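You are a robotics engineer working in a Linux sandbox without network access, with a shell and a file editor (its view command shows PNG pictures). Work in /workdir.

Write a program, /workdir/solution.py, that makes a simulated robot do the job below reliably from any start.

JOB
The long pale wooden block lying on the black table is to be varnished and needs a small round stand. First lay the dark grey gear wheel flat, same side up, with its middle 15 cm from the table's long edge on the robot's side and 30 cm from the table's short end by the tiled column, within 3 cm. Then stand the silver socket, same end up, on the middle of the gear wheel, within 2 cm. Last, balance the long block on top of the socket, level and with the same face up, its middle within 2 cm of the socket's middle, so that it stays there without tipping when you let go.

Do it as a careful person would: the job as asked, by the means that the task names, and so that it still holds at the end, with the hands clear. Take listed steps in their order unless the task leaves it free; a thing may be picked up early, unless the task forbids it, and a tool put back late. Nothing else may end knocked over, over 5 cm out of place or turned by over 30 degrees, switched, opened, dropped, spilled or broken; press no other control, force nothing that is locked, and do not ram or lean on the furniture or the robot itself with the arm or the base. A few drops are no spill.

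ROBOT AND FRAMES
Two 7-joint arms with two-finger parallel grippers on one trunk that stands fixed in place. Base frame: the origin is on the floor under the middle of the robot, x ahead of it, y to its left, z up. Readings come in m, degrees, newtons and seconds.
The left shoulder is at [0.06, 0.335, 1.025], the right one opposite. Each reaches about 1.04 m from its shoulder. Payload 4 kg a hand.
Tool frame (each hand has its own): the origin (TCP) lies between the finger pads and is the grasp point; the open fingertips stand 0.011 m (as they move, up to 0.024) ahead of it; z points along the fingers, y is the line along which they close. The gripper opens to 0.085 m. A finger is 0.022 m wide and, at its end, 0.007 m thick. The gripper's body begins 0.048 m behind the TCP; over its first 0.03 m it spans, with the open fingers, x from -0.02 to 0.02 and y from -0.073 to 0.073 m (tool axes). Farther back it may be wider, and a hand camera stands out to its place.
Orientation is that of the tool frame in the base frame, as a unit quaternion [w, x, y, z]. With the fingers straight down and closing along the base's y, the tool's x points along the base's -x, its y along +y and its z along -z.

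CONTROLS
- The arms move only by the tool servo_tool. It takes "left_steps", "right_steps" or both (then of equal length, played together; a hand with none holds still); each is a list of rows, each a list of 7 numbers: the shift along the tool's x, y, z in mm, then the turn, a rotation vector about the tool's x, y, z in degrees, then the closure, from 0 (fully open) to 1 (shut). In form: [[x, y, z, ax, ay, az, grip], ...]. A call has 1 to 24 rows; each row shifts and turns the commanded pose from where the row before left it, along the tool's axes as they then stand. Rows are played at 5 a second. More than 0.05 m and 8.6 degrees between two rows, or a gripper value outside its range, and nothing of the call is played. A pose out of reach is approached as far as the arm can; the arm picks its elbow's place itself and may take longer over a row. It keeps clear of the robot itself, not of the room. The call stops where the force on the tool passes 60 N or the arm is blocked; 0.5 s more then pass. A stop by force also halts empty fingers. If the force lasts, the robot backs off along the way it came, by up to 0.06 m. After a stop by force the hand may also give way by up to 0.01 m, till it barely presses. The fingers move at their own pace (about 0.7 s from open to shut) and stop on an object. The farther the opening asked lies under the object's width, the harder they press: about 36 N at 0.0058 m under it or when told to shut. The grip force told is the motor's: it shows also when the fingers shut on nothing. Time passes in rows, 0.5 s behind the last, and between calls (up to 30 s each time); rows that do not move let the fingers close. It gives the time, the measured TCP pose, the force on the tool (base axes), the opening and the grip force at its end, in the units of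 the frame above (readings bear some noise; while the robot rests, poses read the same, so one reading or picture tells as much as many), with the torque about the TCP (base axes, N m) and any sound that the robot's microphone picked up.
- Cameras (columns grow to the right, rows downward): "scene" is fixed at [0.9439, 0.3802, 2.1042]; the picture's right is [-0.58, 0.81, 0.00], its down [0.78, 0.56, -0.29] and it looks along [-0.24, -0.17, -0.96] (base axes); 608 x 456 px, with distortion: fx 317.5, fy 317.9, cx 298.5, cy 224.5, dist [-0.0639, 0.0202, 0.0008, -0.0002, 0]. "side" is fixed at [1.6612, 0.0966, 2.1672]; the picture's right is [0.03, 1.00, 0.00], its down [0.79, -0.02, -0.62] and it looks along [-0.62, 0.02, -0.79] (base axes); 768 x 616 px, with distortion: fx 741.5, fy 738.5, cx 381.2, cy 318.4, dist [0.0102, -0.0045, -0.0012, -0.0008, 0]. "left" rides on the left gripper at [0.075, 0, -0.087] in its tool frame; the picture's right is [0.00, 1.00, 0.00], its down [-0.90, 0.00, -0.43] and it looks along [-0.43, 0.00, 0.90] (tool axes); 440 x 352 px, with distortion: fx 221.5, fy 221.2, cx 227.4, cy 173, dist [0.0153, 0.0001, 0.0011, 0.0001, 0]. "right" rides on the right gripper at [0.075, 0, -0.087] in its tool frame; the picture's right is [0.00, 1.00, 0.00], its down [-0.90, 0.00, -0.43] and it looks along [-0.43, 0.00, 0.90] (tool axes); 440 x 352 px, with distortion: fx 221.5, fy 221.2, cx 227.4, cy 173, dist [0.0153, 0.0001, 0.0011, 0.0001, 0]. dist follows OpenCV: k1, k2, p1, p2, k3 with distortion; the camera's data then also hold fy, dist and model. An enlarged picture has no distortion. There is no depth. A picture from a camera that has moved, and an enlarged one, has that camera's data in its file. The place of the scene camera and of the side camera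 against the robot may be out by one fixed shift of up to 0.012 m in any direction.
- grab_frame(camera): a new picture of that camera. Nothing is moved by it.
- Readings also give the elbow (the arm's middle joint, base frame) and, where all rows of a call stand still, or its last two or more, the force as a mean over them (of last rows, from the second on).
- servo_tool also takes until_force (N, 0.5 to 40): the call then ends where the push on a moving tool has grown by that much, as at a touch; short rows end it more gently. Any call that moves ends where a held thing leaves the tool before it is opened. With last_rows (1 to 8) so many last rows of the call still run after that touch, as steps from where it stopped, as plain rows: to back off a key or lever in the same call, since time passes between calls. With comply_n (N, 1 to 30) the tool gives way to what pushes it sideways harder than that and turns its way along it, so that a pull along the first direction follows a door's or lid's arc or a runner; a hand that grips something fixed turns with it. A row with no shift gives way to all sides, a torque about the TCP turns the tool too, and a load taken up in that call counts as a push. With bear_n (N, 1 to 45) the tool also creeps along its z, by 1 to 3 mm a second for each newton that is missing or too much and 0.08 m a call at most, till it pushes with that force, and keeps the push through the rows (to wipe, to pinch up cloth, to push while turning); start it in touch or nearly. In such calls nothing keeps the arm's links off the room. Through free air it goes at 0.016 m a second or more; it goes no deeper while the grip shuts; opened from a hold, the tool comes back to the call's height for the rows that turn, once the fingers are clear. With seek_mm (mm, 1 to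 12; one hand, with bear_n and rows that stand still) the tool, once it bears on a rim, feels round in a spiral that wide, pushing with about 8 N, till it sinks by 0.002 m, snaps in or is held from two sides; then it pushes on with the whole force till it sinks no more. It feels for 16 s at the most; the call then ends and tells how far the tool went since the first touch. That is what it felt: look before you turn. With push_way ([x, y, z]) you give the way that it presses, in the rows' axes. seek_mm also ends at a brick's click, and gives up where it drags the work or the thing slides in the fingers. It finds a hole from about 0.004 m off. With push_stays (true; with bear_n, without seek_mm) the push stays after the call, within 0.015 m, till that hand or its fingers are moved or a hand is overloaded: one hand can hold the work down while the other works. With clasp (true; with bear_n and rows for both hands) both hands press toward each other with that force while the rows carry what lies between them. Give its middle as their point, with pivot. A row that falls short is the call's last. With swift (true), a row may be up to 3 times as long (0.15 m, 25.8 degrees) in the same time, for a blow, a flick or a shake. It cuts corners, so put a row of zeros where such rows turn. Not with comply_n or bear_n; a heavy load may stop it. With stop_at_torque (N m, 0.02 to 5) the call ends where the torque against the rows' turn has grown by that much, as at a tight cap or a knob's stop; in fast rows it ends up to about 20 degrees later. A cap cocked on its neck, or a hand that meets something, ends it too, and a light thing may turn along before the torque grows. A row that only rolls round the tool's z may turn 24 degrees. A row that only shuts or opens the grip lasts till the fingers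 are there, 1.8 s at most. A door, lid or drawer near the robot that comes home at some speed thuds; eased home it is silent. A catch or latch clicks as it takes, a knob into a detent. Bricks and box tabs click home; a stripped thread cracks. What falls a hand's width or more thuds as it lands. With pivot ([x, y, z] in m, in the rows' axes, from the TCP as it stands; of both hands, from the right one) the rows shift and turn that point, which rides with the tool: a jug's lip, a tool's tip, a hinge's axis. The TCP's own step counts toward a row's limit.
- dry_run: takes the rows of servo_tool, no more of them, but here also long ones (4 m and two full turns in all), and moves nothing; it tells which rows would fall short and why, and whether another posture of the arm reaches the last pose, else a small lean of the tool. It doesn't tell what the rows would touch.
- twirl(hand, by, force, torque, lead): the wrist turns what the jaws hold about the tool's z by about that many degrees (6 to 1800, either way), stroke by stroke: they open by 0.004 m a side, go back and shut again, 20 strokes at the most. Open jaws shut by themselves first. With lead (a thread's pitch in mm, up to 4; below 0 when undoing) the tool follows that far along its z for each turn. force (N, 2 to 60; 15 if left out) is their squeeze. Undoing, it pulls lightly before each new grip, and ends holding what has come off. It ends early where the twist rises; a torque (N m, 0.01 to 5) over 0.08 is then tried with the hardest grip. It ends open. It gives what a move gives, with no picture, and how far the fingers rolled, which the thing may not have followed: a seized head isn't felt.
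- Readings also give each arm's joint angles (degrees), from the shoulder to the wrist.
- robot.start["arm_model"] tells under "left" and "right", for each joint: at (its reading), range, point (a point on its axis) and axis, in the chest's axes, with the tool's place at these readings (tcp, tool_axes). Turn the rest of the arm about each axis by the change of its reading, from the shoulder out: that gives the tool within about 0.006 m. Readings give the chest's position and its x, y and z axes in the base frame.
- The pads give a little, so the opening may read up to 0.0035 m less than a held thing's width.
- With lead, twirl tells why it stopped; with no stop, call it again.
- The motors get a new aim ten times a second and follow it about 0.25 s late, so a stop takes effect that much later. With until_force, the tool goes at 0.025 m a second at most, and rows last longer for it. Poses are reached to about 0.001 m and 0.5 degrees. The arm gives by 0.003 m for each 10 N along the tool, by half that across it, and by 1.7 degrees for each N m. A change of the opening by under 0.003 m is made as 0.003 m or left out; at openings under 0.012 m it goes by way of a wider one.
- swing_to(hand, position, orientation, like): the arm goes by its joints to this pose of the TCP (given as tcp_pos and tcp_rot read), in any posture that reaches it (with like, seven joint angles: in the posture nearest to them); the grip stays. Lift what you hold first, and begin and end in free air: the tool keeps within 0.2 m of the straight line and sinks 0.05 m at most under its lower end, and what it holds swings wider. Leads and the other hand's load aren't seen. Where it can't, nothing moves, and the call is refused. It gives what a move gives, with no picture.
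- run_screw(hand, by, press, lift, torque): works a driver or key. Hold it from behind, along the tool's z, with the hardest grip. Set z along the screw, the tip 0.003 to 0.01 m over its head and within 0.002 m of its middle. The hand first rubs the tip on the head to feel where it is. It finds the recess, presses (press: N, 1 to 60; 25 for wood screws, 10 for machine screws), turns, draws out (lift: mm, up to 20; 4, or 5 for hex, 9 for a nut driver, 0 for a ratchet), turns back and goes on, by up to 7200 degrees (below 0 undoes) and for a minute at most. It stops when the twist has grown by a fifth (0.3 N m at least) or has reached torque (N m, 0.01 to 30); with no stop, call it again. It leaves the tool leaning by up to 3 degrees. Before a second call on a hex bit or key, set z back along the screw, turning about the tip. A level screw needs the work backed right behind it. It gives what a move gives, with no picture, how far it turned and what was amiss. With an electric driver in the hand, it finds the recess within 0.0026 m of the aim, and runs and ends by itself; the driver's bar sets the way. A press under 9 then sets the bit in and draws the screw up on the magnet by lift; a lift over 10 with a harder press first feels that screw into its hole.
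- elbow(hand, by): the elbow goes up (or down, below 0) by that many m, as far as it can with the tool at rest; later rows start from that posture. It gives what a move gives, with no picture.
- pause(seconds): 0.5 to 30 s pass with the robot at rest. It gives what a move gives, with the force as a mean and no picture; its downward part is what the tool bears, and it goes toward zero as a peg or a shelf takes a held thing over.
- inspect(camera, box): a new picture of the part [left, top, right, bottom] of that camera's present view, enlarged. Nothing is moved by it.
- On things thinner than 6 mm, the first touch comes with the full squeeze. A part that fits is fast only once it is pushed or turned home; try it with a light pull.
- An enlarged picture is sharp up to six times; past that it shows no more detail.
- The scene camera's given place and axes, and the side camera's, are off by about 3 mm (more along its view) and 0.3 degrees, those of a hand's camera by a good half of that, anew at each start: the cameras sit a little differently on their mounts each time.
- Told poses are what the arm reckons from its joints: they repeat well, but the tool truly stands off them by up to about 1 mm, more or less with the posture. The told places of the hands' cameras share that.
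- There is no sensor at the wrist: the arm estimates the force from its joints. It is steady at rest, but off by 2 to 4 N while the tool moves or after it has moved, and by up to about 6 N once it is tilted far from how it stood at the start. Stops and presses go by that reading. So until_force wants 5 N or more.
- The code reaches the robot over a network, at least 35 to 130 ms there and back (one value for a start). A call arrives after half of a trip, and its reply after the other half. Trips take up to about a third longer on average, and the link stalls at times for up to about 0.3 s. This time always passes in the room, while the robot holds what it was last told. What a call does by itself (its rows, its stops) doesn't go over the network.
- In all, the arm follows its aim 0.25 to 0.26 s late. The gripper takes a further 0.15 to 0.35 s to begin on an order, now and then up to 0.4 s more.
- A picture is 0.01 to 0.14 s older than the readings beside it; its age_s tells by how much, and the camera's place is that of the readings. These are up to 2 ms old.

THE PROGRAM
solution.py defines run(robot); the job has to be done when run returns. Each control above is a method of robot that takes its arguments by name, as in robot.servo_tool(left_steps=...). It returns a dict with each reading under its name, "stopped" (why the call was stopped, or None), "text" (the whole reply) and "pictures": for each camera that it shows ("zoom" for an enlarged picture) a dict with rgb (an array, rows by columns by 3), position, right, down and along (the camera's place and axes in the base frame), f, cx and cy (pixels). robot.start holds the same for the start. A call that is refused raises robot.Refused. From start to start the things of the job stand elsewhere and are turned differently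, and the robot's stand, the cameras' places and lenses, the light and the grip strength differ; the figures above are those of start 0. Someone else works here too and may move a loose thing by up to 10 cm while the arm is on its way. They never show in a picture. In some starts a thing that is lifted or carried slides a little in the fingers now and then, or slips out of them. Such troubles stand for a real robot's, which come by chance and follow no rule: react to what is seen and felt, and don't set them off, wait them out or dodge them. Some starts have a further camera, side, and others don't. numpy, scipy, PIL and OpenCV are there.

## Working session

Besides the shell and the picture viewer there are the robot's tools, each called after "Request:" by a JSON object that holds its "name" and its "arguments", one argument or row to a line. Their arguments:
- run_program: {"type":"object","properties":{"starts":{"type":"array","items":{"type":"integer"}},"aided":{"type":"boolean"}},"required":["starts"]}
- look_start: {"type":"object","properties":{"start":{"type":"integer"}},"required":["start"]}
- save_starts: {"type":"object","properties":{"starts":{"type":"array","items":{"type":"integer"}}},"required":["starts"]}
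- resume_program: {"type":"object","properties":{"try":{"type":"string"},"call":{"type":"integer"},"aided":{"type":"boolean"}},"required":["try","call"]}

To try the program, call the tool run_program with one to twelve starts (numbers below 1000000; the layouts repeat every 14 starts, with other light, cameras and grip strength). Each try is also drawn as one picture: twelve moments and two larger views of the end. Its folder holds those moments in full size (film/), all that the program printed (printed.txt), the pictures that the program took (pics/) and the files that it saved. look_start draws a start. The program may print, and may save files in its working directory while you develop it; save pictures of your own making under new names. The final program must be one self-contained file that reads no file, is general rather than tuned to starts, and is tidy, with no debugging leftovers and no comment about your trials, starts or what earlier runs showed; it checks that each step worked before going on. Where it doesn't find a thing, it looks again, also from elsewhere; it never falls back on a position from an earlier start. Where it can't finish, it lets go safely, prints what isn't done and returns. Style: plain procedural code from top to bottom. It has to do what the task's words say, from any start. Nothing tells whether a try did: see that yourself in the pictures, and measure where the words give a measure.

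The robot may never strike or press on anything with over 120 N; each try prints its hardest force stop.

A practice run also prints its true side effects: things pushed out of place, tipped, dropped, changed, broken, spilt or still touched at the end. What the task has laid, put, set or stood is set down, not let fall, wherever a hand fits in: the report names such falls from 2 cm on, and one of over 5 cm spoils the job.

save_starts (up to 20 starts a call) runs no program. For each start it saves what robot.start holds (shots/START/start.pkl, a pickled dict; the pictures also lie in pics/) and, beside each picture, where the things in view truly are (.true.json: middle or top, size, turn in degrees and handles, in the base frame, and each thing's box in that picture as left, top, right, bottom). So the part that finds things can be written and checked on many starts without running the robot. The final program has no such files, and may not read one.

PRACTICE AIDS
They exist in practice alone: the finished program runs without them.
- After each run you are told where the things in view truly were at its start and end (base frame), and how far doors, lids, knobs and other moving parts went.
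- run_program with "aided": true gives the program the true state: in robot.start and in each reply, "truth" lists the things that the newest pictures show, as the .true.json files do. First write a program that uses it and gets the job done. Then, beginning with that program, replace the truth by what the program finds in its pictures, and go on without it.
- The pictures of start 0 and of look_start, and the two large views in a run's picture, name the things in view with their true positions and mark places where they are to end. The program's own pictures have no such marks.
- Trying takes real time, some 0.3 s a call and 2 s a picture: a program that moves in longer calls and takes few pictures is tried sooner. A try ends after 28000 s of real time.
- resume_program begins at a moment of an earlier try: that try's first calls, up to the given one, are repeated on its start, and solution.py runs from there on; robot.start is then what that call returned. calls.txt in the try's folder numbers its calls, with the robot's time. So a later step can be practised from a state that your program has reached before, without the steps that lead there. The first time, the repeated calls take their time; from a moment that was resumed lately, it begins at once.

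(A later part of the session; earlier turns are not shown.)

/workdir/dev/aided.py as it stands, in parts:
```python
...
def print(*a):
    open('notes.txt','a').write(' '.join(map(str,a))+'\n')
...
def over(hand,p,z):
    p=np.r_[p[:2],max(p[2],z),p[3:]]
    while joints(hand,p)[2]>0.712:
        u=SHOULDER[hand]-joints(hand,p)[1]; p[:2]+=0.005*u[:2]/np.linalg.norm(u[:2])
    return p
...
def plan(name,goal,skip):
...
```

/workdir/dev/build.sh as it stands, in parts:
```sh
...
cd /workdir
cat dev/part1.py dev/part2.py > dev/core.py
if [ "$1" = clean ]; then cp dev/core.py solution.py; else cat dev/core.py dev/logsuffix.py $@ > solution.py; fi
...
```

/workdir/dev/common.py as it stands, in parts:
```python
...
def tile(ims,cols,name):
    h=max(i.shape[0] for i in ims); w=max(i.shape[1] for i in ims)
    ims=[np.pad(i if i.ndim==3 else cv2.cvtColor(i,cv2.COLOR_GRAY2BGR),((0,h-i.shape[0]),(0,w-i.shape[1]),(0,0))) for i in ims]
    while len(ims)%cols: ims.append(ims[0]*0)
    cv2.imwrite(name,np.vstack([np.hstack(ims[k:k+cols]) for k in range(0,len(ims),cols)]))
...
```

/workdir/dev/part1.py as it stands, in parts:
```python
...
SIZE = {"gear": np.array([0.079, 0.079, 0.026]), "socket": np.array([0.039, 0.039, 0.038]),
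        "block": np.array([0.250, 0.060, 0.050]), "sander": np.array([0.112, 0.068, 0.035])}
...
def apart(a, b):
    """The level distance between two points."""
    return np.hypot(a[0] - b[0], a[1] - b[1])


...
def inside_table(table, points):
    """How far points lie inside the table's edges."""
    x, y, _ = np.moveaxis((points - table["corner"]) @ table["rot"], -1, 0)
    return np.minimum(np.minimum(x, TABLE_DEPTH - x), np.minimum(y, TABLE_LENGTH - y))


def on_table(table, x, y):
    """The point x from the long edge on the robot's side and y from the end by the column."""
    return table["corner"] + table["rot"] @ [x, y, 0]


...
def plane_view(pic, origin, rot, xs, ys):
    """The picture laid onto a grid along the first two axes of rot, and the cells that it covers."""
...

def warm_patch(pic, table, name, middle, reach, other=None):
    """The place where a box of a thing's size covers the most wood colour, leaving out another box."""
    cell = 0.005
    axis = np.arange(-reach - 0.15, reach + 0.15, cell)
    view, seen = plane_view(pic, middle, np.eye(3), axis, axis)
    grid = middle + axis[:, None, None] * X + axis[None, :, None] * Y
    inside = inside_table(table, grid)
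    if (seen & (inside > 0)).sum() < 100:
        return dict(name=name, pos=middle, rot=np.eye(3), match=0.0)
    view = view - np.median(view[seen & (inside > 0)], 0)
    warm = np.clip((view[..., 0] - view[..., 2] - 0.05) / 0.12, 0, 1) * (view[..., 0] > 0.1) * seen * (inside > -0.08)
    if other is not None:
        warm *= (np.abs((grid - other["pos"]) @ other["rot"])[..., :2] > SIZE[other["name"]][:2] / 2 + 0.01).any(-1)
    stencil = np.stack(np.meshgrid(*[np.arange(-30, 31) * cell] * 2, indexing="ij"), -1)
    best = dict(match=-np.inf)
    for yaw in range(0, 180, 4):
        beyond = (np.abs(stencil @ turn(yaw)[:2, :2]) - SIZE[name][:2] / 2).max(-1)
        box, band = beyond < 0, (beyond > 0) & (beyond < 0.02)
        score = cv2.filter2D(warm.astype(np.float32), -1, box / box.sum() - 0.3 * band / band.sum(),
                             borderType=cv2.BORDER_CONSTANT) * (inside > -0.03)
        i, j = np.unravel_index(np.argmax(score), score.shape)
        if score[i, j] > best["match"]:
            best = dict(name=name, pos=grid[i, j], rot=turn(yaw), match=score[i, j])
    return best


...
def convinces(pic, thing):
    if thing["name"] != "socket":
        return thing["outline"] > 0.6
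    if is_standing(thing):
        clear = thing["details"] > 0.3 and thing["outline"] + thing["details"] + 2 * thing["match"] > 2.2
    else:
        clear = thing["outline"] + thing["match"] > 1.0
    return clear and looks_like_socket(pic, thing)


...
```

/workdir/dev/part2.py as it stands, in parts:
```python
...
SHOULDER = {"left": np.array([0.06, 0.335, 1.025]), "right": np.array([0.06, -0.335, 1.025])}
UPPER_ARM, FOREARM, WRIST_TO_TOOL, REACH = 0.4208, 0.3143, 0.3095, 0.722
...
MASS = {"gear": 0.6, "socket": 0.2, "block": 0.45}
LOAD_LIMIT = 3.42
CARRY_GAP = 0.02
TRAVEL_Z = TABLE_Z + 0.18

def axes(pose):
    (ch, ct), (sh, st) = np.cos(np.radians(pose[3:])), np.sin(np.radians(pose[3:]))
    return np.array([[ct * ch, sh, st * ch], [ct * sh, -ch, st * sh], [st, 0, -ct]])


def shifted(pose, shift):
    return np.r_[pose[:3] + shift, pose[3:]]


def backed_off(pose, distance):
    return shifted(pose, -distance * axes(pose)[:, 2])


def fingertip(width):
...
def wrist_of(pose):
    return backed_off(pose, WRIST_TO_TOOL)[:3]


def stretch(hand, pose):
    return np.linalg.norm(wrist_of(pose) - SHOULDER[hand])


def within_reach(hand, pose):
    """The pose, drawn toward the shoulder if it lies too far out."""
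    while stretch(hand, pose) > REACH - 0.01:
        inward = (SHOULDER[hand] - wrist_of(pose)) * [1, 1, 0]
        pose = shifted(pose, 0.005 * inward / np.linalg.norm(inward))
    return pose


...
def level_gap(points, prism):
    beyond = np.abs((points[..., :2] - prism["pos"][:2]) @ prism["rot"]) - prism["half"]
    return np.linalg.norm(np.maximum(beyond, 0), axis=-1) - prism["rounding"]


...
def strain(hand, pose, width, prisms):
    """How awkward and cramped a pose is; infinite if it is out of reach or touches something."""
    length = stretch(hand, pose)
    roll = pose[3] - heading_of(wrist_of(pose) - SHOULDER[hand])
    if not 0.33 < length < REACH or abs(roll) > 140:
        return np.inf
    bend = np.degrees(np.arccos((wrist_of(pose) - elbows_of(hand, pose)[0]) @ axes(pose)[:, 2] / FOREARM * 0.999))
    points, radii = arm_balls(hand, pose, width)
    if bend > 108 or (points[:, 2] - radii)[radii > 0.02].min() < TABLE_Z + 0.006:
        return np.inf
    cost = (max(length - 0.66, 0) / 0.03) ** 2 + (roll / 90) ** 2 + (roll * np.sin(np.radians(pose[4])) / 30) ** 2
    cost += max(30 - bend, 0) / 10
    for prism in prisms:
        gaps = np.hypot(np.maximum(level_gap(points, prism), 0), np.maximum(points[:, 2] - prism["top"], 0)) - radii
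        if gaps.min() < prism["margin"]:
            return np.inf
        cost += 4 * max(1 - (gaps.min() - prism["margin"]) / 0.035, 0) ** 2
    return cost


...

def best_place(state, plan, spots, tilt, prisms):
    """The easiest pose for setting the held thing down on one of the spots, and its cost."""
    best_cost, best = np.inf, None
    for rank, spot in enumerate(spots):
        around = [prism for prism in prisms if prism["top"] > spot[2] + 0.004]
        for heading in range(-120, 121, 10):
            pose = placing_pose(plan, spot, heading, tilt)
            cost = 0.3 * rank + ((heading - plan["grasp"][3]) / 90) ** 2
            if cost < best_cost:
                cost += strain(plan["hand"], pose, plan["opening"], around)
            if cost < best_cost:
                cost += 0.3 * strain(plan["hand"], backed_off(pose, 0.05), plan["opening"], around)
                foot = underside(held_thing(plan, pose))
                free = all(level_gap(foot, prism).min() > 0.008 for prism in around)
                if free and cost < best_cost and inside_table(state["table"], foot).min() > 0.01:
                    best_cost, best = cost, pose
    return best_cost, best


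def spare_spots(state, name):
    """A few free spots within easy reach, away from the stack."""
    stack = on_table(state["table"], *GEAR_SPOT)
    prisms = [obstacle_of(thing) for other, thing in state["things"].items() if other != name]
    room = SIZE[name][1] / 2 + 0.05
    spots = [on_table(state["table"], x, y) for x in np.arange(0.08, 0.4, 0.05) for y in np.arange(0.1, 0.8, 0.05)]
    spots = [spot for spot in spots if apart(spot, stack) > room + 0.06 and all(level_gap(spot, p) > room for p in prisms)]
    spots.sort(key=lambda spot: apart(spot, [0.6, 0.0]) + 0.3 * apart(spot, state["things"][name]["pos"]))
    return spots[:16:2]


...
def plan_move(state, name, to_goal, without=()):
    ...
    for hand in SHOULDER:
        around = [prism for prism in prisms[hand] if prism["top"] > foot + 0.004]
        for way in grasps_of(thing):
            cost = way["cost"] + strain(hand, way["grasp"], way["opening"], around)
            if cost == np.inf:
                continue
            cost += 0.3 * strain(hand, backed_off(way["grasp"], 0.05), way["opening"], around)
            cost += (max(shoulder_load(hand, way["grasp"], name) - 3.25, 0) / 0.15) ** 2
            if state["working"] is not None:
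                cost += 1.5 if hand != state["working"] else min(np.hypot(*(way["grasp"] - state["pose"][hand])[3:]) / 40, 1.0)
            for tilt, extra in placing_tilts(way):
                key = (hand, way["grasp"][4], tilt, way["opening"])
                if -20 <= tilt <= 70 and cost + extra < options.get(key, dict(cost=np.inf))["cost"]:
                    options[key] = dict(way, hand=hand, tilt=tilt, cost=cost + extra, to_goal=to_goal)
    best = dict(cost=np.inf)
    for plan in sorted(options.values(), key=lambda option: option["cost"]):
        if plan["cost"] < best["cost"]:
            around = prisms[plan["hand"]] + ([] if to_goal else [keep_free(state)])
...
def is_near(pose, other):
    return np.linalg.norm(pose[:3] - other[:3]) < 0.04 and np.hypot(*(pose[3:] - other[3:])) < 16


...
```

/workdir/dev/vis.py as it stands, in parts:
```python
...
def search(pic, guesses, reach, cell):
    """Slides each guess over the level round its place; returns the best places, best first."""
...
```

```bash
cd /workdir && echo == 85; grep -m1 -B11 "182.8   < close_in" runs/009_start85/notes.txt | cut -c1-220; echo == 91; awk '$1>100 && $1<125' runs/009_start91/notes.txt | grep -v "(call" | grep -v "  fit" | cut -c1-260 | tail -32; echo == 93; awk '$1>74 && $1<97' runs/009_start93/notes.txt | grep -v "  fit" | cut -c1-260 | tail -22
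```

```text
== 85
 178.1   > look_again(block)
 178.1       (call 134 grab_frame {'camera': 'left'})
 178.1     - find_block([0.627 -0.1131 0.889], 0.1400) = block([0.6284 -0.1148 0.889] hd 140.2 up [0. 0. 1.] match=0.85 outline=0.96 details=0.94)  [0.2s]
 178.1   < look_again() = True  [0.2s]
 178.1   - choose_plan(block) = plan(left block goal=True open=0.085 grasp=[0.6273 -0.1138 0.9018 -39.8 20.] place=[0.6381 -0.1229 0.9018 -40. 20.] cost=0.6 off=[-0.003 -0. 0.0125])  [0.2s]
 178.1   > close_in(plan(left block goal=True open=0.085 grasp=[0.6273 -0.1138 0.9018 -39.8 20.] place=[0.6381 -0.1229 0.9018 -40. 20.] cost=0.6 off=[-0.003 -0. 0.0125]))
 180.5     - follow(left, [[0.6063 -0.0963 0.977 -39.8 20.]], 0.0150) = None at [0.6074 -0.0963 0.9762 -39.7 19.9] w=0.0851 F=[0.1, -0.3, 2.1] [0.0s]
 180.5       (call 136 grab_frame {'camera': 'left'})
 180.5       fit block([0.6198 -0.1078 0.889] hd 140.0 up [0. 0. 1.] match=0.85 outline=0.92 details=0.45 measured=1.00)
 180.5     - confirm(block([0.6284 -0.1148 0.889] hd 140.2 up [0. 0. 1.] match=0.85 outline=0.96 details=0.94 measured=1.00), 0.0100) = None  [0.0s]
 182.8     - follow(left, [[0.5969 -0.0876 1.0138 -39.7 19.9], [0.5944 -0.0864 1.0778 -39.8 20.]], 0.0150) = None at [0.5943 -0.0863 1.0776 -40.1 20.1] w=0.0851 F=[-0.6, -1.5, 1.5] [0.0s]
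 182.8   < close_in() = False  [0.0s]
== 91
 104.7     - follow(left, [[0.6389 -0.1293 0.8963 -50. 20.]], 0.0012) = hand): the force on the tool changed by as much as was asked at [0.6382 -0.1298 0.9027 -50.2 20.] w=0.0598 F=[-1.6, 1.3, -1.9] [0.0s]
 104.7   < set_down() = True  [0.4s]
 106.1   - set_opening(left, 0.0850) = None w=0.0853 [0.0s]
 109.9   - follow(left, [[0.6279 -0.1162 0.9513 -50. 20.], [0.6114 -0.0965 1.0803 -50. 20.]], 0.0120) = None at [0.6113 -0.0967 1.0798 -50.2 19.9] w=0.0853 F=[0.1, 1.0, -0.8] [0.0s]
 109.9   > look_again(block)
 109.9     - find_block([0.6391 -0.1309 0.8874], 0.1400) = block([0.6826 -0.1819 0.8787] hd 129.8 up [0.26 -0.32 0.91] match=0.87 outline=0.95 details=0.93)  [0.2s]
 109.9   < look_again() = True  [0.2s]
 109.9 < deliver() = None  [1.1s]
 109.9 > survey()
 110.8   - follow(left, [[0.6113 -0.0967 1.0798 -50.2 19.9]]) = None at [0.6116 -0.0967 1.0795 -50.2 19.9] w=0.0853 F=[0.0, 1.0, -0.6] [0.0s]
 115.0   - follow(left, [[0.3937 0.4 1.06 0. 0.]], 0.0400) = None at [0.3931 0.3994 1.0603 0.3438 -0.0007] w=0.0853 F=[0.4, -0.2, -0.1] [0.0s]
 115.0   - confirm(block([0.6826 -0.1819 0.8787] hd 129.8 up [0.26 -0.32 0.91] match=0.87 outline=0.95 details=0.93 measured=1.00), 0.0150) = block([0.6804 -0.1787 0.8787] hd 129.4 up [0.25 -0.33 0.91] match=0.87 outline=0.96 details=0.93 measured=1.00)  [0.0s
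 115.0 < survey() = None sander([0.8794 0.1574 0.8175] hd 92.0 up [0. 0. 1.] match=0.97); gear([0.6372 -0.1302 0.813] hd 10.3 up [0. 0. 1.] match=0.80 outline=1.00 details=0.99 measured=1.00); socket([0.6398 -0.1304 0.845] hd 0.0 up [0. 0. 1.] match=0.79 outli
 115.0 > pick_up(block)
 115.0   - choose_plan(block) = plan(right block goal=True open=0.085 grasp=[0.6826 -0.1819 0.8889 -50.2 0.] place=[0.6357 -0.1311 0.8997 10. 24.] cost=1.3 off=[0. 0. 0.0102])  [0.2s]
 118.2   - follow(right, [[0.3992 -0.334 1.0587 -0.2282 0.3431], [0.6612 -0.2047 1.0689 -50.2 0.], [0.6612 -0.2047 1.0689 -50.2 0.]], 0.0350) = None at [0.661 -0.204 1.069 -50.2 -0.2561] w=0.0853 F=[-0.4, 0.1, 2.3] [0.0s]
 118.2   > look_again(block)
 118.2     - find_block([0.6826 -0.1819 0.8787], 0.1400) = block([0.6816 -0.1833 0.8728] hd 130.1 up [0.26 -0.3 0.92] match=0.88 outline=0.93 details=0.94)  [0.2s]
 118.2   < look_again() = True  [0.2s]
 118.2   - choose_plan(block) = plan(right block goal=True open=0.085 grasp=[0.6816 -0.1833 0.883 -49.9 0.] place=[0.6357 -0.1311 0.8994 10. 24.] cost=1.3 off=[0. 0. 0.0102])  [0.2s]
 118.2   > close_in(plan(right block goal=True open=0.085 grasp=[0.6816 -0.1833 0.883 -49.9 0.] place=[0.6357 -0.1311 0.8994 10. 24.] cost=1.3 off=[0. 0. 0.0102]))
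 120.9     - follow(right, [[0.6816 -0.1833 0.963 -49.9 0.]], 0.0150) = None at [0.681 -0.1837 0.9625 -50.2 -0.2561] w=0.0853 F=[-1.3, -0.8, 0.6] [0.0s]
 120.9     - confirm(block([0.6816 -0.1833 0.8728] hd 130.1 up [0.26 -0.3 0.92] match=0.88 outline=0.93 details=0.94 measured=1.00), 0.0100) = block([0.68 -0.181 0.8728] hd 129.9 up [0.26 -0.3 0.92] match=0.88 outline=0.89 details=0.54 measured=1.00)  [0.0s]
 124.7     - follow(right, [[0.68 -0.181 0.883 -49.9 0.]], 0.0050) = None at [0.6806 -0.1813 0.8828 -49.9 0.0483] w=0.0853 F=[-0.6, 0.7, -0.3] [0.0s]
 124.7     - confirm(block([0.68 -0.181 0.8728] hd 129.9 up [0.26 -0.3 0.92] match=0.88 outline=0.89 details=0.54 measured=1.00), 0.0120) = block([0.6815 -0.1819 0.8728] hd 129.8 up [0.26 -0.3 0.92] match=0.88 outline=0.70 details=0.00 measured=1.00)  [0.0s]
== 93
  77.0     - follow(left, route19 [0.9441 0.0334 0.8461 -10.2 60.]..[0.6698 0.0115 0.8721 -30. 60.] zmax 0.872 zmin 0.846, 0.0210) = None at [0.6697 0.0122 0.8712 -30. 60.] w=0.0376 F=[-1.5, -0.9, -6.0] [0.0s]
  77.0     > look_again(gear)
  77.0         (call 48 grab_frame {'camera': 'left'})
  77.0         (call 49 inspect {'camera': 'left', 'box': [215, 116, 402, 265]})
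  77.0       - find_gear([0.6842 -0.0776 0.813], 0.0300) = gear([0.6848 -0.0748 0.813] hd 10.5 up [0. 0. 1.] match=0.74 outline=0.91 details=0.99)  [0.0s]
  77.0     < look_again() = True  [0.0s]
  77.0       (call 50 grab_frame {'camera': 'left'})
  77.0       (call 51 inspect {'camera': 'left', 'box': [125, 142, 330, 306]})
  77.0     > measure_hold(plan(left socket goal=True open=0.068 grasp=[0.9433 0.0336 0.8261 -10. 60.] place=[0.6781 -0.0741 0.8521 -30. 60.] cost=8.6 off=[-0.0026 0. 0.0096]))
  77.0     < measure_hold() = True plan(left socket goal=True open=0.068 grasp=[0.9433 0.0336 0.8261 -10. 60.] place=[0.6781 -0.0741 0.8521 -30. 60.] cost=8.6 off=[-0.0054 -0. 0.0155]) [0.1s]
  77.0   < line_up() = True  [0.5s]
  77.0   > set_down(plan(left socket goal=True open=0.068 grasp=[0.9433 0.0336 0.8261 -10. 60.] place=[0.6756 -0.0695 0.8574 -30. 60.] cost=8.6 off=[-0.0054 -0. 0.0155]))
  81.3     - follow(left, route11 [0.6697 0.0122 0.8712 -30. 60.]..[0.6756 -0.0695 0.8774 -30. 60.] zmax 0.877 zmin 0.851, 0.0210) = None at [0.6749 -0.0699 0.8767 -29.9 60.1] w=0.0376 F=[-0.1, -0.8, -5.6] [0.0s]
  86.5     - follow(left, [[0.6756 -0.0695 0.8494 -30. 60.]], 0.0012) = None at [0.6756 -0.0701 0.8522 -29.9 60.3] w=0.0376 F=[-0.2, 0.0, -0.4] [0.0s]
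  86.5   < set_down() = False  [0.3s]
  86.5   > set_down(plan(left socket goal=True open=0.068 grasp=[0.9433 0.0336 0.8261 -10. 60.] place=[0.6031 0.0715 0.8314 0. 60.] cost=8.6 off=[-0.0054 -0. 0.0155]))
  90.5     - follow(left, route9 [0.6756 -0.0701 0.8773 -29.9 60.3]..[0.6031 0.0715 0.8514 0. 60.] zmax 0.877 zmin 0.851, 0.0210) = None at [0.6043 0.0716 0.8501 -0.4123 59.7] w=0.0376 F=[-0.6, 1.4, -3.7] [0.0s]
  95.8     - follow(left, [[0.6031 0.0715 0.8234 0. 60.]], 0.0012) = None at [0.6028 0.0721 0.8262 0.0574 60.1] w=0.0376 F=[0.1, 0.9, -0.4] [0.0s]
  95.8   < set_down() = False  [0.4s]
  95.8   > let_go(left)
  96.6     - set_opening(left, 0.0000) = None w=0.0376 [0.0s]
  96.6       (call 57 stopped: stopped in row 4 (left hand): the force on the tool changed by as much as was asked; the commanded pose now lies on the row's line, as far along as the tool got | )
```

```bash
cd /workdir && echo == 91; awk '$1>78 && $1<105' runs/009_start91/notes.txt | cut -c1-240 | grep -A40 -m1 "pick_up(block" | grep -v "> "; echo == 85; awk '$1>140 && $1<170' runs/009_start85/notes.txt | cut -c1-240 | grep -A44 -m1 "pick_up(block" | grep -v "> "
```

```text
== 91
  78.8   - choose_plan(block) = plan(left block goal=True open=0.085 grasp=[0.6618 0.0989 0.8378 -92.2 20.] place=[0.6378 -0.1317 0.9018 -50. 20.] cost=3.0 off=[-0.003 -0. 0.0125])  [0.3s]
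  83.6   - follow(left, [[0.3937 0.4005 1.0601 0.2302 -0.3445], [0.6634 0.1416 1.0138 -92.2 20.], [0.6634 0.1416 1.0138 -92.2 20.]], 0.0350) = None at [0.6632 0.1412 1.0137 -92.3 20.] w=0.0853 F=[-0.2, 1.0, -0.4] [0.0s]
  83.6       (call 62 grab_frame {'camera': 'left'})
  83.6     - find_block([0.6617 0.0974 0.825], 0.1400) = block([0.6628 0.0974 0.825] hd 88.0 up [0. 0. 1.] match=0.92 outline=0.96 details=0.96)  [0.2s]
  83.6   < look_again() = True  [0.2s]
  83.6   - choose_plan(block) = plan(left block goal=True open=0.085 grasp=[0.6628 0.0989 0.8378 -92. 20.] place=[0.6378 -0.1317 0.9018 -50. 20.] cost=3.0 off=[-0.003 -0. 0.0125])  [0.2s]
  86.1     - follow(left, [[0.6638 0.1262 0.913 -92. 20.]], 0.0150) = None at [0.6638 0.126 0.913 -92.2 19.8] w=0.0853 F=[-1.2, 2.1, 0.3] [0.0s]
  86.1       (call 64 grab_frame {'camera': 'left'})
  86.1       fit block([0.6622 0.0971 0.825] hd 88.0 up [0. 0. 1.] match=0.92 outline=0.96 details=0.95 measured=1.00)
  86.1     - confirm(block([0.6628 0.0974 0.825] hd 88.0 up [0. 0. 1.] match=0.92 outline=0.96 details=0.96 measured=1.00), 0.0100) = block([0.6622 0.0971 0.825] hd 88.0 up [0. 0. 1.] match=0.92 outline=0.96 details=0.95 measured=1.00)  [0.
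  90.2     - follow(left, [[0.6622 0.0986 0.8378 -92. 20.]], 0.0050) = None at [0.6637 0.0985 0.8383 -92. 20.2] w=0.0853 F=[-0.5, 0.9, 1.8] [0.0s]
  90.2       (call 66 grab_frame {'camera': 'left'})
  90.2       fit block([0.6574 0.0973 0.825] hd 87.8 up [0. 0. 1.] match=0.92 outline=0.85 details=0.00 measured=1.00)
  90.2     - confirm(block([0.6622 0.0971 0.825] hd 88.0 up [0. 0. 1.] match=0.92 outline=0.96 details=0.95 measured=1.00), 0.0120) = block([0.6574 0.0973 0.825] hd 87.8 up [0. 0. 1.] match=0.92 outline=0.85 details=0.00 measured=1.00)  [0.
  91.9     - set_opening(left, 0.0000) = None w=0.0605 [0.0s]
  91.9   < close_in() = True  [0.1s]
  91.9 < pick_up() = plan(left block goal=True open=0.085 grasp=[0.6628 0.0989 0.8378 -92. 20.] place=[0.6378 -0.1317 0.9018 -50. 20.] cost=3.0 off=[-0.003 -0. 0.0125])  [0.8s]
  95.3     - follow(left, route9 [0.663 0.0987 0.8583 -91.7 20.2]..[0.6823 -0.0291 0.9218 -50. 20.] zmax 0.922 zmin 0.858, 0.0210) = None at [0.6826 -0.0282 0.9218 -50. 20.] w=0.0598 F=[-2.3, 0.0, -4.1] [0.0s]
  95.3         (call 69 grab_frame {'camera': 'left'})
  95.3         (call 70 inspect {'camera': 'left', 'box': [242, 59, 440, 216]})
  95.3       - find_socket([0.6387 -0.1328 0.845], 0.0300) = socket([0.6398 -0.1304 0.845] hd 0.0 up [0. 0. 1.] match=0.79 outline=0.88 details=0.92)  [0.0s]
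  95.3     < look_again() = True  [0.1s]
  95.3       (call 71 grab_frame {'camera': 'left'})
  95.3         fit block([0.6827 -0.03 0.9066] hd 129.1 up [-0.01 0.02 1.] outline=0.73 details=0.00)
  95.3         fit block([0.6827 -0.03 0.9065] hd 129.1 up [-0.01 0.02 1.] outline=0.73 details=0.00)
  95.3         fit block([0.6827 -0.03 0.9065] hd 129.1 up [-0.01 0.02 1.] outline=0.73 details=0.00)
  95.3         fit block([0.6827 -0.03 0.9065] hd 129.1 up [-0.01 0.02 1.] outline=0.73 details=0.00)
  95.3         fit block([0.6836 -0.0293 0.9026] hd 130.9 up [0.06 -0.07 1.] outline=0.47 details=0.00)
  95.3     < measure_hold() = True plan(left block goal=True open=0.085 grasp=[0.6628 0.0989 0.8378 -92. 20.] place=[0.6378 -0.1317 0.9018 -50. 20.] cost=3.0 off=[-0.0039 0. 0.0149]) [0.1s]
  95.3   < line_up() = True  [0.5s]
  99.5     - follow(left, route10 [0.6826 -0.0282 0.9218 -50. 20.]..[0.6389 -0.1293 0.9243 -50. 20.] zmax 0.924 zmin 0.884, 0.0210) = None at [0.6378 -0.1298 0.9233 -50.2 20.] w=0.0598 F=[-1.1, 0.6, -3.1] [0.0s]
  99.5       (call 73 stopped: stopped in row 23 (left hand): the force on the tool changed by as much as was asked; the commanded pose now lies on the row's line, as far along as the tool got | )
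 104.7     - follow(left, [[0.6389 -0.1293 0.8963 -50. 20.]], 0.0012) = hand): the force on the tool changed by as much as was asked at [0.6382 -0.1298 0.9027 -50.2 20.] w=0.0598 F=[-1.6, 1.3, -1.9] [0.0s]
== 85
```

```bash
cd /workdir && grep -A46 -m1 "pick_up(block" runs/009_start85/notes.txt | cut -c1-240 | grep -v "> " ; ls runs/009_start85/pics | sed -n 50,80p | tr '\n' ' '; ls runs/009_start91/pics | tr '\n' ' '
```

```text
 138.1   - choose_plan(block) = plan(left block goal=True open=0.085 grasp=[0.6213 0.1879 0.8374 -92.5 15.] place=[0.6396 -0.1248 0.9014 -40. 15.] cost=3.4 off=[-0.0022 -0. 0.0123])  [0.3s]
 143.2   - follow(left, [[0.3935 0.3995 1.0605 0.1146 0.2292], [0.6225 0.2151 1.0165 -92.5 15.], [0.6225 0.2151 1.0165 -92.5 15.]], 0.0350) = None at [0.622 0.2147 1.0156 -92.2 15.] w=0.0851 F=[1.1, 0.5, 3.6] [0.0s]
 143.2       (call 115 grab_frame {'camera': 'left'})
 143.2     - find_block([0.6212 0.1868 0.825], 0.1400) = block([0.625 0.1916 0.825] hd 88.1 up [0. 0. 1.] match=0.92 outline=0.97 details=0.97)  [0.2s]
 143.2   < look_again() = True  [0.2s]
 143.2   - choose_plan(block) = plan(left block goal=True open=0.085 grasp=[0.6251 0.1927 0.8374 -91.9 15.] place=[0.6396 -0.1248 0.9014 -40. 15.] cost=3.4 off=[-0.0022 0. 0.0123])  [0.3s]
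 145.7     - follow(left, [[0.6258 0.2134 0.9147 -91.9 15.]], 0.0150) = None at [0.626 0.2141 0.915 -92.3 15.] w=0.0851 F=[0.1, 0.4, 2.9] [0.0s]
 145.7       (call 117 grab_frame {'camera': 'left'})
 145.7       fit block([0.6246 0.1944 0.825] hd 88.0 up [0. 0. 1.] match=0.92 outline=0.96 details=0.96 measured=1.00)
 145.7     - confirm(block([0.625 0.1916 0.825] hd 88.1 up [0. 0. 1.] match=0.92 outline=0.97 details=0.97 measured=1.00), 0.0100) = block([0.6246 0.1944 0.825] hd 88.0 up [0. 0. 1.] match=0.92 outline=0.96 details=0.96 measured=1.00)  [0.0
 149.6     - follow(left, [[0.6246 0.1954 0.8374 -91.9 15.]], 0.0050) = None at [0.6258 0.1945 0.837 -91.9 15.] w=0.0851 F=[-0.1, 0.8, 2.0] [0.0s]
 149.6       (call 119 grab_frame {'camera': 'left'})
 149.6       fit block([0.6246 0.1944 0.825] hd 88.0 up [0. 0. 1.] match=0.92 outline=0.91 details=0.00 measured=1.00)
 149.6     - confirm(block([0.6246 0.1944 0.825] hd 88.0 up [0. 0. 1.] match=0.92 outline=0.96 details=0.96 measured=1.00), 0.0120) = block([0.6246 0.1944 0.825] hd 88.0 up [0. 0. 1.] match=0.92 outline=0.91 details=0.00 measured=1.00)  [0.
 151.6     - set_opening(left, 0.0000) = None w=0.0599 [0.0s]
 151.6   < close_in() = True  [0.1s]
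 151.6 < pick_up() = plan(left block goal=True open=0.085 grasp=[0.6251 0.1927 0.8374 -91.9 15.] place=[0.6396 -0.1248 0.9014 -40. 15.] cost=3.4 off=[-0.0022 0. 0.0123])  [0.8s]
 155.7     - follow(left, route13 [0.6254 0.1949 0.8575 -91.9 15.]..[0.6656 -0.0161 0.9214 -40. 15.] zmax 0.921 zmin 0.857, 0.0210) = None at [0.6658 -0.0158 0.9215 -40. 15.2] w=0.0599 F=[-0.4, -1.4, -2.8] [0.0s]
 155.7         (call 122 grab_frame {'camera': 'left'})
 155.7         (call 123 inspect {'camera': 'left', 'box': [236, 47, 440, 210]})
 155.7       - find_socket([0.6405 -0.1255 0.845], 0.0300) = socket([0.6392 -0.1238 0.845] hd 0.0 up [0. 0. 1.] match=0.79 outline=0.98 details=0.94)  [0.0s]
 155.7     < look_again() = True  [0.0s]
 155.7       (call 124 grab_frame {'camera': 'left'})
 155.7         fit block([0.6671 -0.0161 0.9158] hd 139.9 up [0.18 -0.15 0.97] outline=0.45 details=0.00)
 155.7         fit block([0.667 -0.0161 0.8882] hd 139.9 up [-0.06 0.05 1.] outline=0.76 details=0.00)
 155.7         fit block([0.6671 -0.0161 0.8882] hd 139.9 up [-0.06 0.05 1.] outline=0.76 details=0.00)
 155.7         fit block([0.6671 -0.0161 0.8882] hd 139.9 up [-0.06 0.05 1.] outline=0.76 details=0.00)
 155.7         fit block([0.6671 -0.0161 0.8882] hd 139.9 up [-0.06 0.05 1.] outline=0.76 details=0.00)
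 155.7     < measure_hold() = True plan(left block goal=True open=0.085 grasp=[0.6251 0.1927 0.8374 -91.9 15.] place=[0.6396 -0.1248 0.9014 -40. 15.] cost=3.4 off=[-0.0076 -0. 0.0325]) [0.1s]
 155.7   < line_up() = True  [0.5s]
 158.8     - follow(left, route7 [0.6658 -0.0158 0.9215 -40. 15.2]..[0.6406 -0.1251 0.9431 -40. 10.] zmax 0.943 zmin 0.921, 0.0210) = None at [0.6405 -0.1259 0.9423 -40. 10.1] w=0.0599 F=[0.8, -0.1, -2.5] [0.0s]
 158.8       (call 126 stopped: stopped in row 16 (left hand): the force on the tool changed by as much as was asked; the commanded pose now lies on the row's line, as far along as the tool got | )
 162.5     - follow(left, [[0.6406 -0.1251 0.9151 -40. 10.]], 0.0012) = hand): the force on the tool changed by as much as was asked at [0.6408 -0.1258 0.9278 -40. 10.] w=0.0599 F=[0.7, 1.2, 0.8] [0.0s]
 162.5   < set_down() = True  [0.3s]
 163.9   - set_opening(left, 0.0850) = None w=0.0851 [0.0s]
 167.9   - follow(left, [[0.634 -0.1195 0.9723 -40. 10.], [0.5689 -0.0681 1.1038 -40. 10.]], 0.0120) = None at [0.5675 -0.0689 1.1039 -40. 9.8] w=0.0851 F=[1.7, -1.0, -0.9] [0.0s]
 167.9       (call 129 grab_frame {'camera': 'left'})
 167.9     - find_block([0.6393 -0.1246 0.8945], 0.1400) = block([0.627 -0.1131 0.889] hd 140.1 up [0. 0. 1.] match=0.85 outline=0.96 details=0.95)  [0.2s]
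044_zoom.png 047_right.json 047_right.png 049_right.json 049_right.png 052_right.json 052_right.png 053_zoom.json 053_zoom.png 055_right.json 055_right.png 057_right.json 057_right.png 065_right.json 065_right.png 066_zoom.json 066_zoom.png 070_scene.json 070_scene.png 071_zoom.json 071_zoom.png 072_zoom.json 072_zoom.png 074_right.json 074_right.png 075_zoom.json 075_zoom.png 078_right.json 078_right.png 079_zoom.json 079_zoom.png 000_left.json 000_left.png 000_right.json 000_right.png 000_scene.json 000_scene.png 000_side.json 000_side.png 007_scene.json 007_scene.png 008_side.json 008_side.png 010_right.json 010_right.png 013_scene.json 013_scene.png 014_zoom.json 014_zoom.png 015_zoom.json 015_zoom.png 016_zoom.json 016_zoom.png 017_zoom.json 017_zoom.png 019_right.json 019_right.png 020_zoom.json 020_zoom.png 023_right.json 023_right.png 025_right.json 025_right.png 033_right.json 033_right.png 034_zoom.json 034_zoom.png 038_scene.json 038_scene.png 039_zoom.json 039_zoom.png 040_zoom.json 040_zoom.png 042_right.json 042_right.png 043_zoom.json 043_zoom.png 046_right.json 046_right.png 047_zoom.json 047_zoom.png 049_right.json 049_right.png 050_zoom.json 050_zoom.png 054_right.json 054_right.png 055_zoom.json 055_zoom.png 056_right.json 056_right.png 057_zoom.json 057_zoom.png 063_right.json 063_right.png 064_zoom.json 064_zoom.png 068_scene.json 068_scene.png 069_zoom.json 069_zoom.png 070_zoom.json 070_zoom.png 072_left.json 072_left.png 075_left.json 075_left.png 077_left.json 077_left.png 081_left.json 081_left.png 082_zoom.json 082_zoom.png 083_left.json 083_left.png 090_left.json 090_left.png 094_scene.json 094_scene.png 096_right.json 096_right.png 098_right.json 098_right.png 101_right.json 101_right.png 105_right.json 105_right.png 106_zoom.json 106_zoom.png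 107_right.json 107_right.png 113_right.json 113_right.png 117_scene.json 117_scene.png 
```

```bash
cd /workdir && ls runs/009_start85/pics/*_left.png | tr '\n' ' '; python3 - <<'EOF'
import sys; sys.path.insert(0,'dev')
from common import *
fs=['runs/009_start91/pics/%s_left.png'%n for n in ('075','077','083','090')]
g=sorted(glob.glob('runs/009_start85/pics/*_left.png'))[2:7]
fs+=[g[0],g[1],g[3],g[4]]
print(fs)
tile([cv2.imread(f) for f in fs],4,'dev/out/a.png')
EOF
```

```text
runs/009_start85/pics/000_left.png runs/009_start85/pics/132_left.png runs/009_start85/pics/135_left.png runs/009_start85/pics/137_left.png runs/009_start85/pics/141_left.png runs/009_start85/pics/143_left.png runs/009_start85/pics/149_left.png runs/009_start85/pics/154_left.png runs/009_start85/pics/156_left.png runs/009_start85/pics/159_left.png runs/009_start85/pics/161_left.png runs/009_start85/pics/163_left.png runs/009_start85/pics/165_left.png runs/009_start85/pics/167_left.png runs/009_start85/pics/170_left.png runs/009_start85/pics/172_left.png runs/009_start85/pics/174_left.png runs/009_start85/pics/176_left.png runs/009_start85/pics/178_left.png runs/009_start85/pics/181_left.png runs/009_start85/pics/183_left.png runs/009_start85/pics/185_left.png runs/009_start85/pics/188_left.png runs/009_start85/pics/190_left.png runs/009_start85/pics/197_left.png ['runs/009_start91/pics/075_left.png', 'runs/009_start91/pics/077_left.png', 'runs/009_start91/pics/083_left.png', 'runs/009_start91/pics/090_left.png', 'runs/009_start85/pics/135_left.png', 'runs/009_start85/pics/137_left.png', 'runs/009_start85/pics/143_left.png', 'runs/009_start85/pics/149_left.png']
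```

View /workdir/dev/out/a.png

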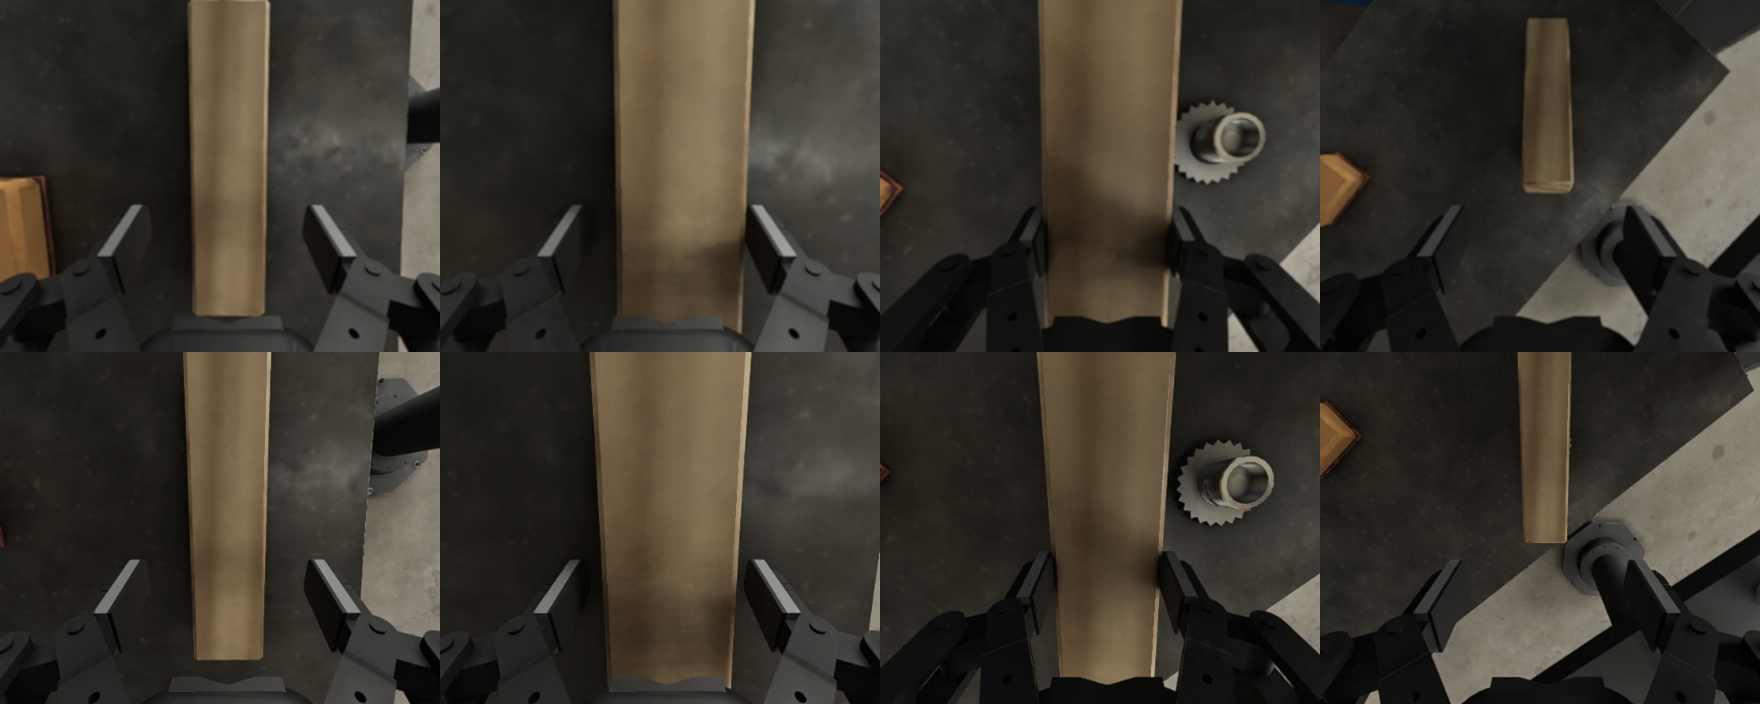

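```bash
cd /workdir && cp dev/part1.py dev/part1_v1.py && cp dev/part2.py dev/part2_v1.py && cat dev/t2.py && python3 - <<'EOF'
def sub(s,a,b,n=1):
    assert s.count(a)==n,(a,s.count(a))
    return s.replace(a,b)
s=open('dev/part1.py').read()
s=sub(s,'''def warm_patch(pic, table, name, middle, reach, other=None):
    """The place where a box of a thing's size covers the most wood colour, leaving out another box."""
    cell = 0.005
    axis = np.arange(-reach - 0.15, reach + 0.15, cell)
    view, seen = plane_view(pic, middle, np.eye(3), axis, axis)
    grid = middle + axis[:, None, None] * X + axis[None, :, None] * Y
    inside = inside_table(table, grid)
    if (seen & (inside > 0)).sum() < 100:
        return dict(name=name, pos=middle, rot=np.eye(3), match=0.0)
    view = view - np.median(view[seen & (inside > 0)], 0)
    warm = np.clip((view[..., 0] - view[..., 2] - 0.05) / 0.12, 0, 1) * (view[..., 0] > 0.1) * seen * (inside > -0.08)
    if other is not None:
        warm *= (np.abs((grid - other["pos"]) @ other["rot"])[..., :2] > SIZE[other["name"]][:2] / 2 + 0.01).any(-1)
''','''def wood_colour(pic, table, middle, rot, axis, other):
    """A square grid and how much each cell has of wood's colour against the table's, leaving out another thing."""
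    view, seen = plane_view(pic, middle, rot, axis, axis)
    grid = middle + axis[:, None, None] * rot[:, 0] + axis[None, :, None] * rot[:, 1]
    inside = inside_table(table, grid)
    if (seen & (inside > 0)).sum() < 100:
        return grid, np.zeros(seen.shape)
    view = view - np.median(view[seen & (inside > 0)], 0)
    warm = np.clip((view[..., 0] - view[..., 2] - 0.05) / 0.12, 0, 1) * (view[..., 0] > 0.1) * seen * (inside > -0.08)
    if other is not None:
        warm *= (np.abs((grid - other["pos"]) @ other["rot"])[..., :2] > SIZE[other["name"]][:2] / 2 + 0.01).any(-1)
    return grid, warm


def warm_patch(pic, table, name, middle, reach, other=None):
    """The place where a box of a thing's size covers the most wood colour."""
    cell = 0.005
    grid, warm = wood_colour(pic, table, middle, np.eye(3), np.arange(-reach - 0.15, reach + 0.15, cell), other)
    inside = inside_table(table, grid)
''')
s=sub(s,'''    if thing["name"] != "socket":
        return thing["outline"] > 0.6
''','''    if thing["name"] != "socket":
        return thing["outline"] > 0.6 or (thing["name"] == "gear" and thing["match"] > 0.6)
''')
open('dev/part1.py','w').write(s)

s=open('dev/part2.py').read()
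s=sub(s,'''def backed_off(pose, distance):
    return shifted(pose, -distance * axes(pose)[:, 2])
''','''def backed_off(pose, distance):
    """The pose drawn back along the fingers, or more steeply upward if they are tilted far."""
    return shifted(pose, -distance * axes(np.r_[pose[:4], min(pose[4], 25)])[:, 2])
''')
s=sub(s,'''    return backed_off(pose, WRIST_TO_TOOL)[:3]
''','''    return pose[:3] - WRIST_TO_TOOL * axes(pose)[:, 2]
''')
s=sub(s,'''def within_reach(hand, pose):''','''def least_bend(hand, pose):
    """How far the wrist stays bent wherever the elbow is; once it is straight, it may flip over."""
    length = stretch(hand, pose)
    fingers = (wrist_of(pose) - SHOULDER[hand]) @ axes(pose)[:, 2] / length
    forearm = (FOREARM ** 2 + length ** 2 - UPPER_ARM ** 2) / (2 * FOREARM * length)
    return np.degrees(np.arccos(np.clip(fingers, -1, 1)) - np.arccos(np.clip(forearm, -1, 1)))


def within_reach(hand, pose):''')
s=sub(s,'''    if not 0.33 < length < REACH or abs(roll) > 140:
''','''    if not 0.33 < length < REACH or abs(roll) > 140 or least_bend(hand, pose) < LEAST_BEND:
''')
s=sub(s,'''    cost += max(30 - bend, 0) / 10
''','''    cost += (max(30 - least_bend(hand, pose), 0) / 10) ** 2
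''')
s=sub(s,'''LOAD_LIMIT = 3.42
''','''LOAD_LIMIT = 3.42
LEAST_BEND = 8
''')
s=sub(s,'''                free = all(level_gap(foot, prism).min() > 0.008 for prism in around)
                if free and cost < best_cost and inside_table(state["table"], foot).min() > 0.01:
''','''                free = all(level_gap(foot, prism).min() > 0.008 for prism in around)
                bent = all(least_bend(plan["hand"], on_way) > LEAST_BEND for on_way in np.linspace(plan["grasp"], pose, 6))
                if free and bent and cost < best_cost and inside_table(state["table"], foot).min() > 0.01:
''')
s=sub(s,'''            cost = 0.3 * rank + ((heading - plan["grasp"][3]) / 90) ** 2
''','''            cost = 15 * remoteness(spot, plan["grasp"]) + ((heading - plan["grasp"][3]) / 90) ** 2
''')
s=sub(s,'''    for rank, spot in enumerate(spots):
''','''    for spot in sorted(spots, key=lambda spot: remoteness(spot, plan["grasp"])):
''')
s=sub(s,'''def best_place(state''','''def remoteness(spot, start):
    """How far a spot lies from the middle of both arms' reach, and a little how far from the start."""
    return apart(spot, [0.6, 0.0]) + 0.3 * apart(spot, start)


def best_place(state''')
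s=sub(s,'''    """A few free spots within easy reach, away from the stack."""''','''    """Free spots on the table, away from the stack."""''')
s=sub(s,'''    spots = [on_table(state["table"], x, y) for x in np.arange(0.08, 0.4, 0.05) for y in np.arange(0.1, 0.8, 0.05)]
    spots = [spot for spot in spots if apart(spot, stack) > room + 0.06 and all(level_gap(spot, p) > room for p in prisms)]
    spots.sort(key=lambda spot: apart(spot, [0.6, 0.0]) + 0.3 * apart(spot, state["things"][name]["pos"]))
    return spots[:16:2]
''','''    spots = [on_table(state["table"], x, y) for x in np.arange(0.08, 0.45, 0.05) for y in np.arange(0.1, 0.8, 0.06)]
    return [spot for spot in spots if apart(spot, stack) > room + 0.06 and all(level_gap(spot, p) > room for p in prisms)]
''')
s=sub(s,'''            if state["working"] is not None:
                cost += 1.5''','''            cost += 3 * sum(other == hand and is_near(grasp, way["grasp"]) for other, grasp in state["failed"])
            if state["working"] is not None:
                cost += 1.5''')
open('dev/part2.py','w').write(s)
EOF
```

```text
import sys,time; sys.path.insert(0,'/workdir/dev')
from common import load,NAMES
from core import *
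np.set_printoptions(suppress=True,precision=3,linewidth=200)
def make(i):
    s,t=load(i); top=[v for v in t.values() if 'top' in v][0]['top']
    st=dict(table=dict(corner=np.array([top[0]-0.2625,top[1]-0.595,0.8]),rot=np.eye(3)),things={},working=None,pose={})
    for k,v in t.items():
        if k in NAMES: n=NAMES[k]; st['things'][n]=dict(name=n,pos=np.r_[v['centre'][:2],0.8+SIZE[n][2]/2],rot=turn(v['yaw']),measured=True)
    st['things']['sander']=dict(name='sander',pos=on_table(st['table'],0.395,0.59)+0.0175*Z,rot=turn(90))
    return st
if __name__=='__main__':
  for i in range(14):
    st=make(i); print(i,lookout(st,on_table(st['table'],0.02,0.14)))
    for n in STEPS:
        t0=time.time(); p=choose_plan(st,n); t1=time.time()
        if p is None: print(i,n,None); break
        r=route(st,p,p['grasp'],shifted(p['place'],0.02*Z),LOAD_LIMIT)
        print(i,n,p['name'],p['to_goal'],round(p['cost'],1),p['hand'],p['grasp'],p['place'],p['opening'],'d',round(stretch(p['hand'],p['grasp']),3),'load',round(shoulder_load(p['hand'],p['grasp'],n),2),'route',len(r),round(r[:,2].max()-p['grasp'][2],3),round(t1-t0,1),round(time.time()-t1,1))
        st['things'][n]=dict(held_thing(p,p['place']),measured=True)
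```

```bash
cd /workdir && python3 - <<'EOF'
import glob,re,numpy as np
for R in sorted(glob.glob('runs/009_*')):
    L=open(R+'/notes.txt').read().split('\n')
    n=0
    for i,l in enumerate(L):
        if '> measure_hold' in l and n<3:
            n+=1
            o0=np.array(re.search(r'off=\[(.*?)\]',l).group(1).split(),float); name=l.split('plan(')[1].split()[1]
            pl=np.array(re.search(r'place=\[(.*?)\]',l).group(1).split(),float)
            j=next(k for k in range(i,len(L)) if '< measure_hold' in L[k])
            o1=np.array(re.search(r'off=\[(.*?)\]',L[j]).group(1).split(),float)
            k=next((k for k in range(j,len(L)) if ', 0.0012)' in L[k]),None)
            z=float(re.search(r' at \[(.*?)\]',L[k]).group(1).split()[2]) if k else 0
            print(R[-2:],name,'tilt',pl[4],'d_off mm',np.round(1000*(o1-o0),1),'touch-nominal %.1f'%(1000*(z-pl[2])))
EOF
```

```text
85 socket tilt 0.0 d_off mm [-1.2  0.  -0.3] touch-nominal -0.4
85 socket tilt 0.0 d_off mm [-1.2  0.  -0.6] touch-nominal -0.4
85 block tilt 15.0 d_off mm [-5.4 -0.  20.2] touch-nominal 26.4
86 socket tilt 25.0 d_off mm [-0.3  0.   0.2] touch-nominal -0.1
86 block tilt 30.0 d_off mm [-2.1 -0.   3.5] touch-nominal 4.0
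87 socket tilt 25.0 d_off mm [0.4 0.  0.1] touch-nominal 0.1
87 block tilt 25.0 d_off mm [ 0.5 -0.  -1. ] touch-nominal 3.1
88 socket tilt 60.0 d_off mm [-1.9  0.   6. ] touch-nominal 0.5
88 block tilt 5.0 d_off mm [-0.2  0.   2.8] touch-nominal 1.0
89 socket tilt 35.0 d_off mm [-0.4 -0.   0.2] touch-nominal 0.0
89 block tilt 20.0 d_off mm [ 0.6  0.  -1.7] touch-nominal 0.5
91 socket tilt 20.0 d_off mm [-1.1  0.   1.7] touch-nominal 1.1
91 block tilt 20.0 d_off mm [-0.9  0.   2.4] touch-nominal 0.9
91 block tilt 24.0 d_off mm [-2.9  0.   6.5] touch-nominal 7.5
92 socket tilt 15.0 d_off mm [-0.3  0.   0.4] touch-nominal 1.3
93 socket tilt 60.0 d_off mm [-2.8 -0.   5.9] touch-nominal 0.1
93 socket tilt 10.0 d_off mm [ 1.1  0.  -1.3] touch-nominal 1.1
93 block tilt 20.0 d_off mm [-0.4  0.   0.9] touch-nominal -64.3
94 socket tilt 0.0 d_off mm [-2.5  0.   2.5] touch-nominal 0.7
94 block tilt 0.0 d_off mm [-0.  -0.  -1.4] touch-nominal -1.1
95 socket tilt 15.0 d_off mm [-0.7 -0.  23.1] touch-nominal 21.9
95 block tilt 20.0 d_off mm [ 0.6  0.  -1.7] touch-nominal 2.4
```

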